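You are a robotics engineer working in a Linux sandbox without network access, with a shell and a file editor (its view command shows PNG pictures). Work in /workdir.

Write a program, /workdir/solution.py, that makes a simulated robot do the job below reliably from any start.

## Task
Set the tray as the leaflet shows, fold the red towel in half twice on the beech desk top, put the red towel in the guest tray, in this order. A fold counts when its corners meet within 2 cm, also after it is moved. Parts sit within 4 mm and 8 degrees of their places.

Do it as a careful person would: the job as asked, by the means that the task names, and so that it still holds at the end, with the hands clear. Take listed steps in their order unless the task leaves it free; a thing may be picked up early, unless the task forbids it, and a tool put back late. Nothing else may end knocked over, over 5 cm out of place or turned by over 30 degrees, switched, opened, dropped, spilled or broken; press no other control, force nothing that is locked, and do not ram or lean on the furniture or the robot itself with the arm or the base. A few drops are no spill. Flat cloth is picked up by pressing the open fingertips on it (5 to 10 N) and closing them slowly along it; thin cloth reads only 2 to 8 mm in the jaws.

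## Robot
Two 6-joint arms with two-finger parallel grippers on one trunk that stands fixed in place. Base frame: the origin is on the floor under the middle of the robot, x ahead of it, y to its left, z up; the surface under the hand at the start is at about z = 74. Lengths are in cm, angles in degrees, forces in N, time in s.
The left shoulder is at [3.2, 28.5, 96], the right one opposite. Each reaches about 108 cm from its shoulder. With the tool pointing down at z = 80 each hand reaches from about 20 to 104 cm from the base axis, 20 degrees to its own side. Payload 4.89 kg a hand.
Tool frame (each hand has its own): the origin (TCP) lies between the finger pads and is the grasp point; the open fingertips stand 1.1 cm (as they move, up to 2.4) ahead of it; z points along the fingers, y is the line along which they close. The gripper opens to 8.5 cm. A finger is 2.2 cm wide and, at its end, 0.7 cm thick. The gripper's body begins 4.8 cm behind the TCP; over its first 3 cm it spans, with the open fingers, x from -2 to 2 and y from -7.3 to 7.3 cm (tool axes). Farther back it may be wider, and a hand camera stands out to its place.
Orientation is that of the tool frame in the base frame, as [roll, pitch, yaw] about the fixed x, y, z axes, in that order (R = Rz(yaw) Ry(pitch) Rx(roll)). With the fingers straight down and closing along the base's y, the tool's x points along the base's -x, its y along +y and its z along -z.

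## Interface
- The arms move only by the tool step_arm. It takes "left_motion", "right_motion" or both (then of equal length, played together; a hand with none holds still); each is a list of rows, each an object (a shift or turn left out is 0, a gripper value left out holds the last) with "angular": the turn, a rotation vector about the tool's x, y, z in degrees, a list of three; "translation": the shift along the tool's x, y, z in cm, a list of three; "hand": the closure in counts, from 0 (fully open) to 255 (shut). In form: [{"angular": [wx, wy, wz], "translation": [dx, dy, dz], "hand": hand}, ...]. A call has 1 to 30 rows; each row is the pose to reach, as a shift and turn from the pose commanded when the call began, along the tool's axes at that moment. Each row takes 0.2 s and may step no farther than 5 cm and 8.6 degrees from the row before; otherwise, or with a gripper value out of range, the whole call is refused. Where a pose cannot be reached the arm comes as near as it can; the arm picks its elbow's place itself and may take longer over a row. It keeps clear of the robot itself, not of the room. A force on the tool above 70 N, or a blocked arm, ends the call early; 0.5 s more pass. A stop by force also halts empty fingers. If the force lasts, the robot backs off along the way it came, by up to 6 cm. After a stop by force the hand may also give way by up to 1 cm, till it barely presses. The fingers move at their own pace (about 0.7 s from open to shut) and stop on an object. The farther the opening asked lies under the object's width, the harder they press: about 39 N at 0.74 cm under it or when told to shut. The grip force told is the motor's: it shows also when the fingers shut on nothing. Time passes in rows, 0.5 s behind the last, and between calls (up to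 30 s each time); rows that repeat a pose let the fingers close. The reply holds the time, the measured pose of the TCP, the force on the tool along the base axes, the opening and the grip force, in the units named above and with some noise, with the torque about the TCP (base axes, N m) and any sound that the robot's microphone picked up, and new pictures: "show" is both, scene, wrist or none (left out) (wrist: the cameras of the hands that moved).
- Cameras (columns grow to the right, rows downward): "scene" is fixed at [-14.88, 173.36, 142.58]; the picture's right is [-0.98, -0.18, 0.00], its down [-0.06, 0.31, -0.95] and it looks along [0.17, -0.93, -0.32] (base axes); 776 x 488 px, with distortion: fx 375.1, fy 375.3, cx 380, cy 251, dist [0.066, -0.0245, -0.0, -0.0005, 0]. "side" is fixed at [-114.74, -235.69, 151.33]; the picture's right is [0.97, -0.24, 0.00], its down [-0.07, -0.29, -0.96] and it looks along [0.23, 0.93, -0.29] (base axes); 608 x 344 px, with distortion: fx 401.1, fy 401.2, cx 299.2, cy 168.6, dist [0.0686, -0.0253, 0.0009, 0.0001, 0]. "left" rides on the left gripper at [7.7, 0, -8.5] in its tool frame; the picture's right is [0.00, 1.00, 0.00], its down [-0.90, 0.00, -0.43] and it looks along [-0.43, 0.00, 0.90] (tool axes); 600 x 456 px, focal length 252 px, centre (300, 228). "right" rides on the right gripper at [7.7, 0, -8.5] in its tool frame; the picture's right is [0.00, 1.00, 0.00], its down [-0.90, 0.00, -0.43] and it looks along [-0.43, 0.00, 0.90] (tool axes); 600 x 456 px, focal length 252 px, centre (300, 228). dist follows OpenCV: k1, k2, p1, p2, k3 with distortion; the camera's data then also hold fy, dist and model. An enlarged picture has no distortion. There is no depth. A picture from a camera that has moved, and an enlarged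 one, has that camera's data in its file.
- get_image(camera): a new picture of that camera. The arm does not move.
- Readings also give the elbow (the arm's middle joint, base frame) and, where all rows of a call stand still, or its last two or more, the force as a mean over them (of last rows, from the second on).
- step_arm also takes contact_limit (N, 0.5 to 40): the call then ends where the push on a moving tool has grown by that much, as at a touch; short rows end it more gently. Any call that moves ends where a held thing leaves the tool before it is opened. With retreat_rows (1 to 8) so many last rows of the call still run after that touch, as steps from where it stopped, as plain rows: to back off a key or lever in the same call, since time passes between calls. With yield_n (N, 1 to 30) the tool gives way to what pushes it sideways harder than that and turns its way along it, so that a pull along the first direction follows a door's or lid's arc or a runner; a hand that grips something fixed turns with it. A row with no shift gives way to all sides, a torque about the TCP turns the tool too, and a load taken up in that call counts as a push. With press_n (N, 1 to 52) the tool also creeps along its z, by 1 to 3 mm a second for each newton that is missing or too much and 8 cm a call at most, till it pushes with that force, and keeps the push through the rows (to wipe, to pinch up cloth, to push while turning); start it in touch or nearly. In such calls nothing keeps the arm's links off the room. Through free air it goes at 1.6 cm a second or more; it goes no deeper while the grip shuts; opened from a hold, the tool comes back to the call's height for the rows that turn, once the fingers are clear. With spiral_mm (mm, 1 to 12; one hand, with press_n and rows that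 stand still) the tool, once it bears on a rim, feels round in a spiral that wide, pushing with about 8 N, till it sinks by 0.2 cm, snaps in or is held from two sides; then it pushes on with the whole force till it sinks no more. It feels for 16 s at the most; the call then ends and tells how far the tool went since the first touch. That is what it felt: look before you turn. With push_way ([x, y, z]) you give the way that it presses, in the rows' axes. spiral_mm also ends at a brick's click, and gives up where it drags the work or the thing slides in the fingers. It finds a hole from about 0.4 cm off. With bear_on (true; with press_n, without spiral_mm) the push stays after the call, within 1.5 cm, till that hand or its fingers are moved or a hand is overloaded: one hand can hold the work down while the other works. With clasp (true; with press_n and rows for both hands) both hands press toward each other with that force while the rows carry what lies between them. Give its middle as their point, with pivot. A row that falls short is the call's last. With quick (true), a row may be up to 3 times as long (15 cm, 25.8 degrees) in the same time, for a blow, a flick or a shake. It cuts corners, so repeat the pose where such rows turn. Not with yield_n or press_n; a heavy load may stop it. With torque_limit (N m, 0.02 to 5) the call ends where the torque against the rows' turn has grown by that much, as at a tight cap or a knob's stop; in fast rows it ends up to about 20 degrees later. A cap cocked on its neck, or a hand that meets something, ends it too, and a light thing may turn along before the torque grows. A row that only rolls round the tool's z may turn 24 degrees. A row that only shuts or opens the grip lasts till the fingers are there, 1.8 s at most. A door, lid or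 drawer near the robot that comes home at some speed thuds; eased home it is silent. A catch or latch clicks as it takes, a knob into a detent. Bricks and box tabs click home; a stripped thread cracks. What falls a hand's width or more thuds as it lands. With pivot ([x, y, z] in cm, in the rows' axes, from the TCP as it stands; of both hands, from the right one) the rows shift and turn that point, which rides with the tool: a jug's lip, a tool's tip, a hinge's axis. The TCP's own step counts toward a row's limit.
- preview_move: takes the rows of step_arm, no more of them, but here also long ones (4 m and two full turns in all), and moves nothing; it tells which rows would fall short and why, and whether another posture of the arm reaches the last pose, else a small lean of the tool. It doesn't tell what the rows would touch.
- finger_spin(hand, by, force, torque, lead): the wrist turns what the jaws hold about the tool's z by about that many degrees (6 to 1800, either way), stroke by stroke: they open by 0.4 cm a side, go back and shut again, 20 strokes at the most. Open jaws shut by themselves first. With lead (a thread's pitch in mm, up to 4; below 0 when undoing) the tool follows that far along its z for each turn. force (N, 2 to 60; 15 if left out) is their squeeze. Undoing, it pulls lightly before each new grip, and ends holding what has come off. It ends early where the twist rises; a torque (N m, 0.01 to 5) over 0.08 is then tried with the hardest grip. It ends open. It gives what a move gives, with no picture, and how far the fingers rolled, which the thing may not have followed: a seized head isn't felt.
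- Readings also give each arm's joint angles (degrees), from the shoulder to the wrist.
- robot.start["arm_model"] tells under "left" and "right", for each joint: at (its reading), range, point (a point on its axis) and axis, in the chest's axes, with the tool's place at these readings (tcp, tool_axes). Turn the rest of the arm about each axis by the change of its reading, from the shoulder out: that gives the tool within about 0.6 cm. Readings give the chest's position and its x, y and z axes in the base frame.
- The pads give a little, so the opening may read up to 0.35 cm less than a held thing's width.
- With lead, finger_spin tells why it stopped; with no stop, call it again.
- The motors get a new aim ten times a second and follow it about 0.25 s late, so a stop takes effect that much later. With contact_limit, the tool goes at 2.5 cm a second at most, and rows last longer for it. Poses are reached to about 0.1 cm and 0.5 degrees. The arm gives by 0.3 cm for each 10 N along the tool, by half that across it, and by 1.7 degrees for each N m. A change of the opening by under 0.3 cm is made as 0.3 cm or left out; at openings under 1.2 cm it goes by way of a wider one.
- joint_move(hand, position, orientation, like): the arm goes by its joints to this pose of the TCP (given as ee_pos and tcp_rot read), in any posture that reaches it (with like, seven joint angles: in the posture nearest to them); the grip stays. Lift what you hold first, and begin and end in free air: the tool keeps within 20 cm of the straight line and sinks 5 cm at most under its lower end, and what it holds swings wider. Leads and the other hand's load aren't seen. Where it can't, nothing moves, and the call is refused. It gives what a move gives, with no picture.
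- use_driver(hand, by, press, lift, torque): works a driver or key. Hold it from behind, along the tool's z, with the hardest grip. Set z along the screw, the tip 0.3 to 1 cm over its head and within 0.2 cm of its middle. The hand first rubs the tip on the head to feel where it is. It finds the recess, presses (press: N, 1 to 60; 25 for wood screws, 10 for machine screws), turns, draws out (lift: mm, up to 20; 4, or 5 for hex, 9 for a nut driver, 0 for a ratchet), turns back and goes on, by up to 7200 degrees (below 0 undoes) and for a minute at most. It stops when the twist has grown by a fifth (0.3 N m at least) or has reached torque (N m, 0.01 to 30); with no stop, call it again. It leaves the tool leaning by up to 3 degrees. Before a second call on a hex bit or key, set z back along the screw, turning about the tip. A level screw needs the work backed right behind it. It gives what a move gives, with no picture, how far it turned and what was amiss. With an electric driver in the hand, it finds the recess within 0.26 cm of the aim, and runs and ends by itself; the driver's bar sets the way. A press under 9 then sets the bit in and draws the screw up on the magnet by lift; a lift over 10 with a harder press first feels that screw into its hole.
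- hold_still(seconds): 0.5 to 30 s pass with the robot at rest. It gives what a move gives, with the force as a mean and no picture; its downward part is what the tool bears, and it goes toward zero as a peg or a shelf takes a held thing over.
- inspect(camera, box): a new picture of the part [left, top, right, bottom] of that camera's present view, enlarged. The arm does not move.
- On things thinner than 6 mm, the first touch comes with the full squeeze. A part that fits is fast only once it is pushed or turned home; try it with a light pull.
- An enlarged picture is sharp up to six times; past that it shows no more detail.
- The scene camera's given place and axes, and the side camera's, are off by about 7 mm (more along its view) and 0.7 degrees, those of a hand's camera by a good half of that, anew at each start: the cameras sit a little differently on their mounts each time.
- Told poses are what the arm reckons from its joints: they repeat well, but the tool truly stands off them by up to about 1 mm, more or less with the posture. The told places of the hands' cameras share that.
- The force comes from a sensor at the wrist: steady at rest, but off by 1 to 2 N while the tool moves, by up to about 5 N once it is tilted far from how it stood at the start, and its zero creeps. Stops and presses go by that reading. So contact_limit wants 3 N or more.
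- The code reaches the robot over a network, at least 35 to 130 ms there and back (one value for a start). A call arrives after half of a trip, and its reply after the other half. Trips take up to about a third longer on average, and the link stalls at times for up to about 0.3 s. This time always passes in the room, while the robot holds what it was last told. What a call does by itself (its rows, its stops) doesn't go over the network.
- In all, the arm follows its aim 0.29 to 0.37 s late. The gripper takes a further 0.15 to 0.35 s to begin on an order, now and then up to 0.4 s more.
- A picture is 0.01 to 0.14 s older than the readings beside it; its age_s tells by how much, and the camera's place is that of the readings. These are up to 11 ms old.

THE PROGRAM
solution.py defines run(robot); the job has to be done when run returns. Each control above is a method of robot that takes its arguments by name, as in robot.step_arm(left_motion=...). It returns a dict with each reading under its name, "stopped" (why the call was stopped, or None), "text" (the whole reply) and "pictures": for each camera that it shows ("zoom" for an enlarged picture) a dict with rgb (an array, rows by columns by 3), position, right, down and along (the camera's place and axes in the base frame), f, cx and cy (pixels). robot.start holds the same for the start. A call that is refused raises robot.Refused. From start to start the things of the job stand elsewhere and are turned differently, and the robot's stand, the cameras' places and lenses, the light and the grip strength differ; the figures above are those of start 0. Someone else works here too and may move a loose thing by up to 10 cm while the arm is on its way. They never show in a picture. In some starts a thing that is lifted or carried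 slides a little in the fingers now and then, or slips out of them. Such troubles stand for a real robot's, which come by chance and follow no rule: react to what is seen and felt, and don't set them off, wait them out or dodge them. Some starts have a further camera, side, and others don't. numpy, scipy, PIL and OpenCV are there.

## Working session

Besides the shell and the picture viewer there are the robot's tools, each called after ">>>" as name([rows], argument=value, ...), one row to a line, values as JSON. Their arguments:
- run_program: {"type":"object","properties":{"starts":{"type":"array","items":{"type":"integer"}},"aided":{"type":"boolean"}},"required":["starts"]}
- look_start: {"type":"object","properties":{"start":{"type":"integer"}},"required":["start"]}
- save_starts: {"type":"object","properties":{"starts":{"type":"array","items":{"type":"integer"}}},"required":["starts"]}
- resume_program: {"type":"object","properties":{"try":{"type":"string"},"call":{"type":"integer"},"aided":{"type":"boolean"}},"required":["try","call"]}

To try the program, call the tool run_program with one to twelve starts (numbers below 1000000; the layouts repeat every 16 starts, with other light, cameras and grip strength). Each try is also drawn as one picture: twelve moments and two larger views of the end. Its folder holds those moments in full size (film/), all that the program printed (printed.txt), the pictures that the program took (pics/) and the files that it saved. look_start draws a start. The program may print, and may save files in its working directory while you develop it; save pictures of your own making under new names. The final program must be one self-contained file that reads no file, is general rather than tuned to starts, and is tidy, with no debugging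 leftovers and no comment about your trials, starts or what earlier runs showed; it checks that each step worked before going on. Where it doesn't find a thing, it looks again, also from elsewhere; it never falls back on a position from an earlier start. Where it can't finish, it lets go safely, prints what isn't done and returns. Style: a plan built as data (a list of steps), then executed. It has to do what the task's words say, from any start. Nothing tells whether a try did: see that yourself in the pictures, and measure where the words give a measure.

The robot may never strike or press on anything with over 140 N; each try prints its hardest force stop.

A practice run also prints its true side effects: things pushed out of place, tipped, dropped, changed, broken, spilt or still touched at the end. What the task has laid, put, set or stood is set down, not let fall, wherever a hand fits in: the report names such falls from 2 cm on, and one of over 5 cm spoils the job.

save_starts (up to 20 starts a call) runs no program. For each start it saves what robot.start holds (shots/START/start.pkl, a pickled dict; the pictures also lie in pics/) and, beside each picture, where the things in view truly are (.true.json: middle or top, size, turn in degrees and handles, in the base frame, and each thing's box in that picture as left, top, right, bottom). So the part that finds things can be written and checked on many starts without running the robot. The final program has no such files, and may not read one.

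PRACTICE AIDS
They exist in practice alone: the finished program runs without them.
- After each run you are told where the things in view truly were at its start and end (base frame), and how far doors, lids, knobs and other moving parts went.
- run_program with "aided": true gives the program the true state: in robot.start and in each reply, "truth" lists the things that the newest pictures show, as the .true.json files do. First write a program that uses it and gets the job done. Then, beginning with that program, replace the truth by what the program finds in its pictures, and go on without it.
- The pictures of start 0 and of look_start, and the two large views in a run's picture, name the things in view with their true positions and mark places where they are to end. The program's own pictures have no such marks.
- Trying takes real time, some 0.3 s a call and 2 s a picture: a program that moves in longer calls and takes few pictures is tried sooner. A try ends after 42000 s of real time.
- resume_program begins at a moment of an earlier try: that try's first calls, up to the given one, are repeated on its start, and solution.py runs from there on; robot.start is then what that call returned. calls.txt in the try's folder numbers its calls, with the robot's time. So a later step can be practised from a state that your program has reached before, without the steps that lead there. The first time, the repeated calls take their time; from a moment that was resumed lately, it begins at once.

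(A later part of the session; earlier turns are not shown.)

View /workdir/view/a.png

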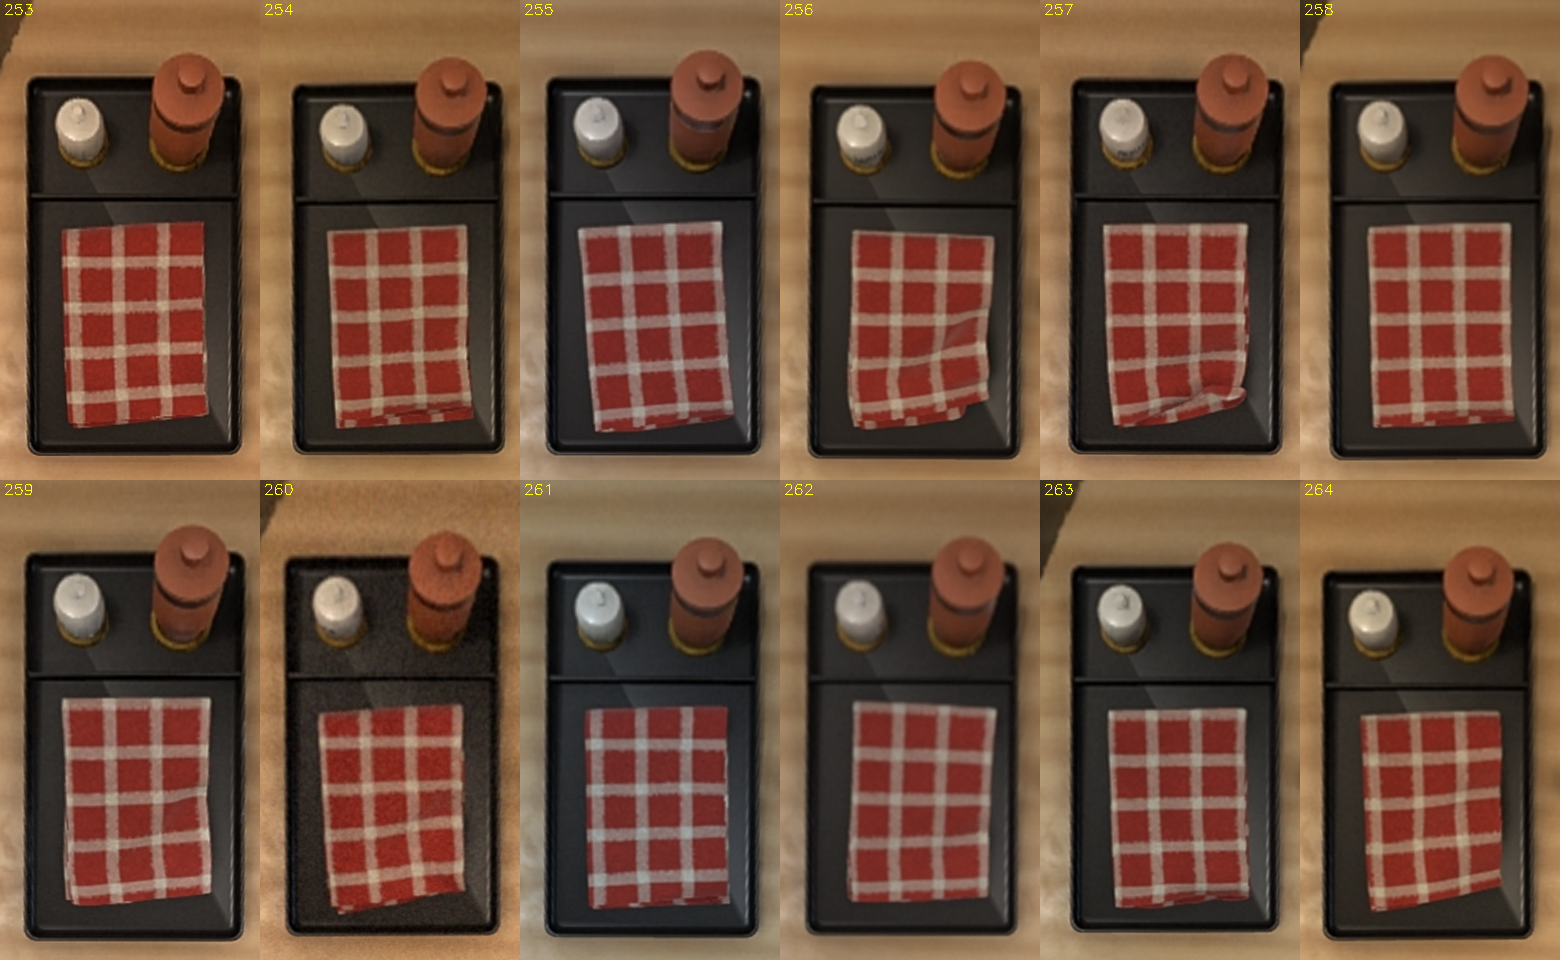

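View /workdir/runs/088_start262/film.png

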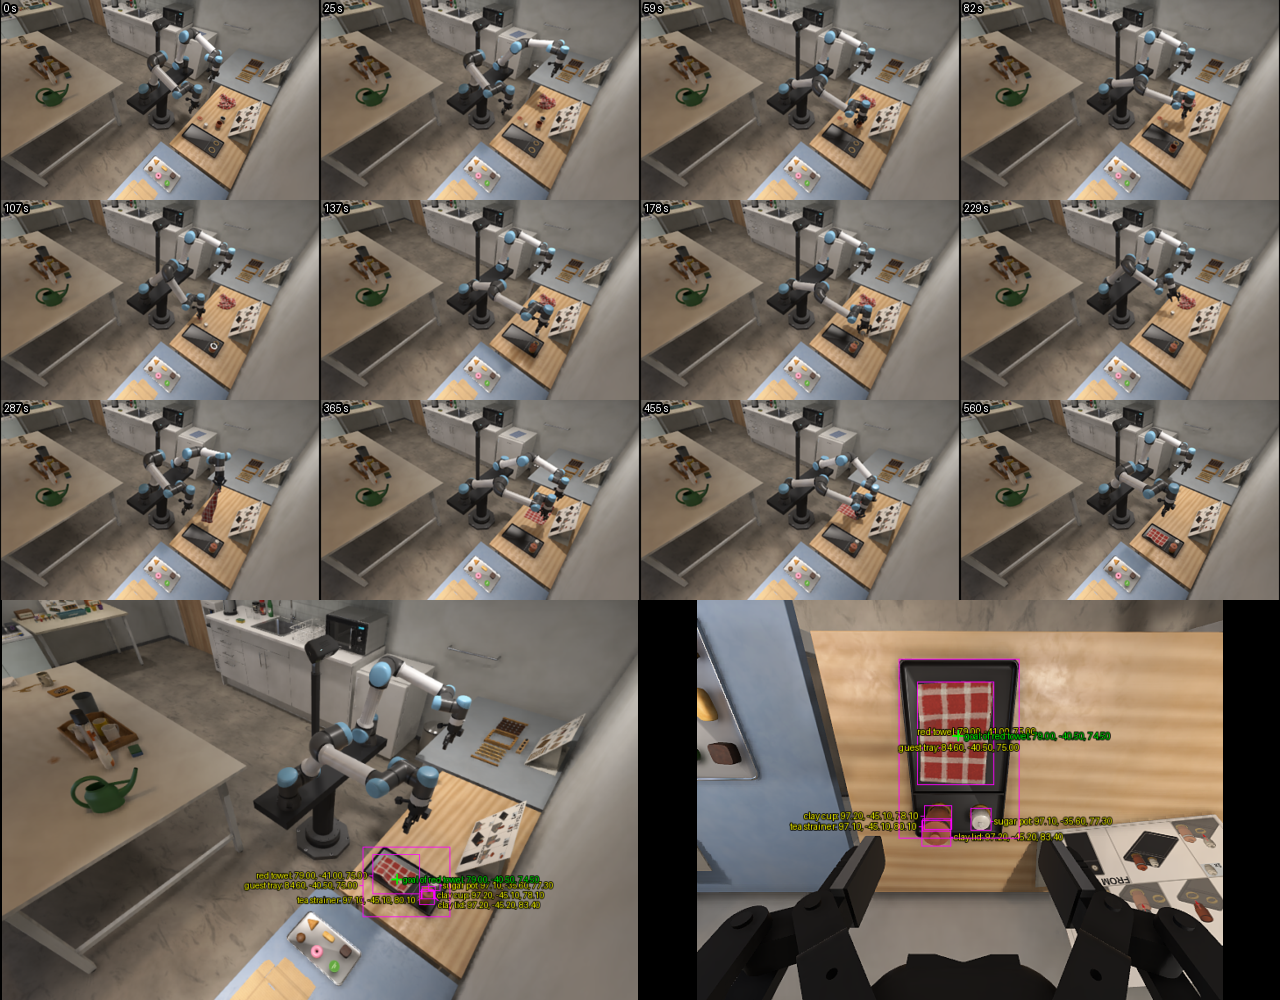

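```bash
cd /workdir && grep -n -B12 -A4 "fell short" solution.py | head -60; grep -n -B14 -A6 "once more" solution.py | head -70; echo ---; grep -n -i -E "open\(|pickle|truth|imwrite|/workdir|\bstart [0-9]|trial|debug|note\(|snapshot" solution.py; grep -n "^import\|^from" solution.py; tail -62 solution.py
python - <<'E'
import numpy as np
D={253:([79.6,-35.5],[[92.1,-39.9],[92.0,-40.0],[92.0,-39.9]],[92.0,-30.5]),
254:([79.6,-40.5],[[92.1,-45.0]]*3,[92.0,-35.5]),
255:([84.6,-30.5],[[97.0,-34.9],[97.1,-34.9],[97.2,-34.9]],[97.0,-25.4]),
256:([79.6,-40.5],[[92.2,-45.0],[92.2,-44.9],[92.3,-45.0]],[92.1,-35.4]),
257:([79.6,-45.5],[[92.2,-50.0],[92.1,-49.9],[92.2,-50.0]],[92.1,-40.4]),
258:([79.6,-35.5],[[92.1,-40.0],[92.0,-40.0],[92.1,-40.1]],[92.1,-30.5]),
259:([79.6,-40.5],[[92.1,-45.1],[92.1,-45.0],[92.2,-45.1]],[92.0,-35.5]),
260:([79.6,-40.5],[[92.1,-44.9],[92.1,-44.8],[92.0,-44.9]],[92.1,-35.5]),
261:([79.6,-40.5],[[92.0,-45.0],[92.0,-45.0],[92.1,-45.0]],[92.0,-35.5]),
262:([84.6,-40.5],[[97.2,-45.1],[97.1,-45.1],[97.2,-45.2]],[97.1,-35.6]),
263:([79.6,-35.5],[[92.1,-40.0],[92.0,-40.0],[92.1,-40.0]],[92.1,-30.4]),
264:([79.6,-35.5],[[92.1,-40.0],[92.1,-39.9],[92.1,-40.0]],[92.1,-30.5])}
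for k,(t,c,s) in D.items():
    print(k, round(max(np.linalg.norm(np.array(c)-t-(12.5,-4.5),axis=1).max(), np.linalg.norm(np.array(s)-t-(12.5,5.0))),2))
E
```

```text
160-
161-    def opening(self, hand):
162-        return float(self.reply[hand + "_opening"])
163-
164-    def holds_part(self, hand):
165-        """Whether the jaws press on something thicker than cloth."""
166-        return self.reply[hand + "_grasp_force"] > 6.0 and self.opening(hand) > 1.6
167-
168-    def _step(self, rows, **options):
169-        self.reply = self.robot.step_arm(**{hand + "_motion": r for hand, r in rows.items()}, **options)
170-        errors = {hand: self.measured(hand) - self.aim[hand] for hand in rows}
171-        short = "press_n" not in options and any(np.linalg.norm(error[:3]) > 1.0 for error in errors.values())
172:        self.halt = self.reply["stopped"] or ("it fell short" if short else None)
173-        for hand, error in errors.items():
174-            self.aim[hand] = self.aim[hand] + (1.0 if self.halt or "press_n" in options else 0.25) * error
175-            if "press_n" in options:
176-                self.aim[hand][2] -= self.GIVE * max(self.force(hand)[2], 0.0)
960-    for _ in range(7):
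961-        try:
962-            if hold and bench.arms.holds_part("right"):
963-                put_back(bench, hold, source)
964-            hold = None
965-            if lost:
966-                find_again(bench, part)
967-            hold, source, lost = pick(bench, seat), bench.places[part], False
968-            place(bench, seat, hold)
969-            if is_seated(bench, seat, bench.shown("right")):
970-                bench.places[part] = bench.places[seat.base] + seat.rise * UP
971-                bench.seated.append(part)
972-                return
973-        except Trouble as trouble:
974:            print("once more:", trouble)
975-            lost = True
976-    raise Trouble(f"the {part.name} could not be seated")
977-
978-
979-# ---------------------------------------------------------------- seeing the towel
980-
---
1454:def lies_open(bench):
1475:        elif lies_open(bench):
1550:    return lies_open(bench) and np.abs(bench.cloth.box.size - FLAT).max() < 1.5 and not flaps(bench)
1569:        if lies_open(bench):
1571:        if not lies_open(bench) or lies_flat(bench) and not curls_up(bench):
7:import itertools
8:from contextlib import suppress
9:from dataclasses import dataclass, replace
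10:from functools import cached_property, partial
11:from typing import Callable, Optional
13:import cv2
14:import numpy as np
15:from scipy import ndimage, optimize
16:from scipy.spatial.transform import Rotation


LEAFLET = (Seat(CUP, BIG_RING, 0.0), Seat(STRAINER, CUP, 3.2), Seat(LID, STRAINER, 4.3), Seat(POT, SMALL_RING, 0.0, -45.0))

PLAN = [
    Step("find the tea things", survey),
    *(Step(f"set the {seat.part.name} in the {seat.base.name}", partial(set_part, seat=seat)) for seat in LEAFLET),
    Step("spread the towel out", spread_towel, lies_open),
    Step("smooth its corners", smooth_towel, lies_flat),
    Step("fold it in half", fold_once, is_halved),
    Step("fold it in half again", fold_twice, is_quartered),
    Step("lay it in the tray", stow_towel, is_stowed),
]
SETBACKS = 8


def free_hands(bench):
    """Set down what the hands hold, and take them clear."""
    arms = bench.arms
    if arms.holds_part("right"):
        let_down(bench)
    aloft = [hand for hand in HANDS if holds_cloth(bench, hand) and arms.pose(hand)[2] > bench.desk + 7.0][:1]
    for hand in reversed(HANDS):
        if hand not in aloft:
            arms.grip([hand], max(arms.opening(hand), 5.0))
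            along = axes_of(arms.pose(hand))[:, 2]
            back = bench.within_reach(hand, shifted(arms.pose(hand), -5.0 * along[:2], -5.0 * along[2]))
            high = bench.within_reach(hand, shifted(back, z=max(bench.desk + 18.0 - back[2], 0.0)))
            arms.move({hand: [back, high, bench.parked(hand)]}, step=3.5)
    for hand in aloft:
        lay_on_desk(bench, hand)


def step_to_repeat(bench, index, afresh):
    """After a setback: the last step up to this one that can start from the towel as it now lies, or else its first."""
    if PLAN[index - 1].holds and PLAN[index].holds:
        see_towel(bench, "right", bench.cloth.box.centre, 0.5)
        while PLAN[index - 1].holds and (afresh or not PLAN[index - 1].holds(bench)):
            index -= 1
    return index


def run(robot):
    bench, index, setbacks, shaken = Bench(robot), 0, [], False
    mishaps = (Trouble, robot.Refused, ValueError, IndexError)  # the last two: a picture shows nothing to measure
    while index < len(PLAN) and len(setbacks) <= SETBACKS:
        try:
            if shaken:
                free_hands(bench)
                index, shaken = step_to_repeat(bench, index, setbacks.count(index) % 2 == 0), False
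            step = PLAN[index]
            step.action(bench)
            if step.holds and not step.holds(bench):
                raise Trouble("the towel does not lie as it should")
            index += 1
        except mishaps as trouble:
            print(f"setback in '{PLAN[index].name}': {trouble}")
            setbacks, shaken = setbacks + [index], True
    if index < len(PLAN):
        print("not done:", "; ".join(step.name for step in PLAN[index:]))
        with suppress(*mishaps):
            free_hands(bench)
253 0.14
254 0.1
255 0.14
256 0.2
257 0.1
258 0.1
259 0.14
260 0.2
261 0.1
262 0.22
263 0.1
264 0.1
```

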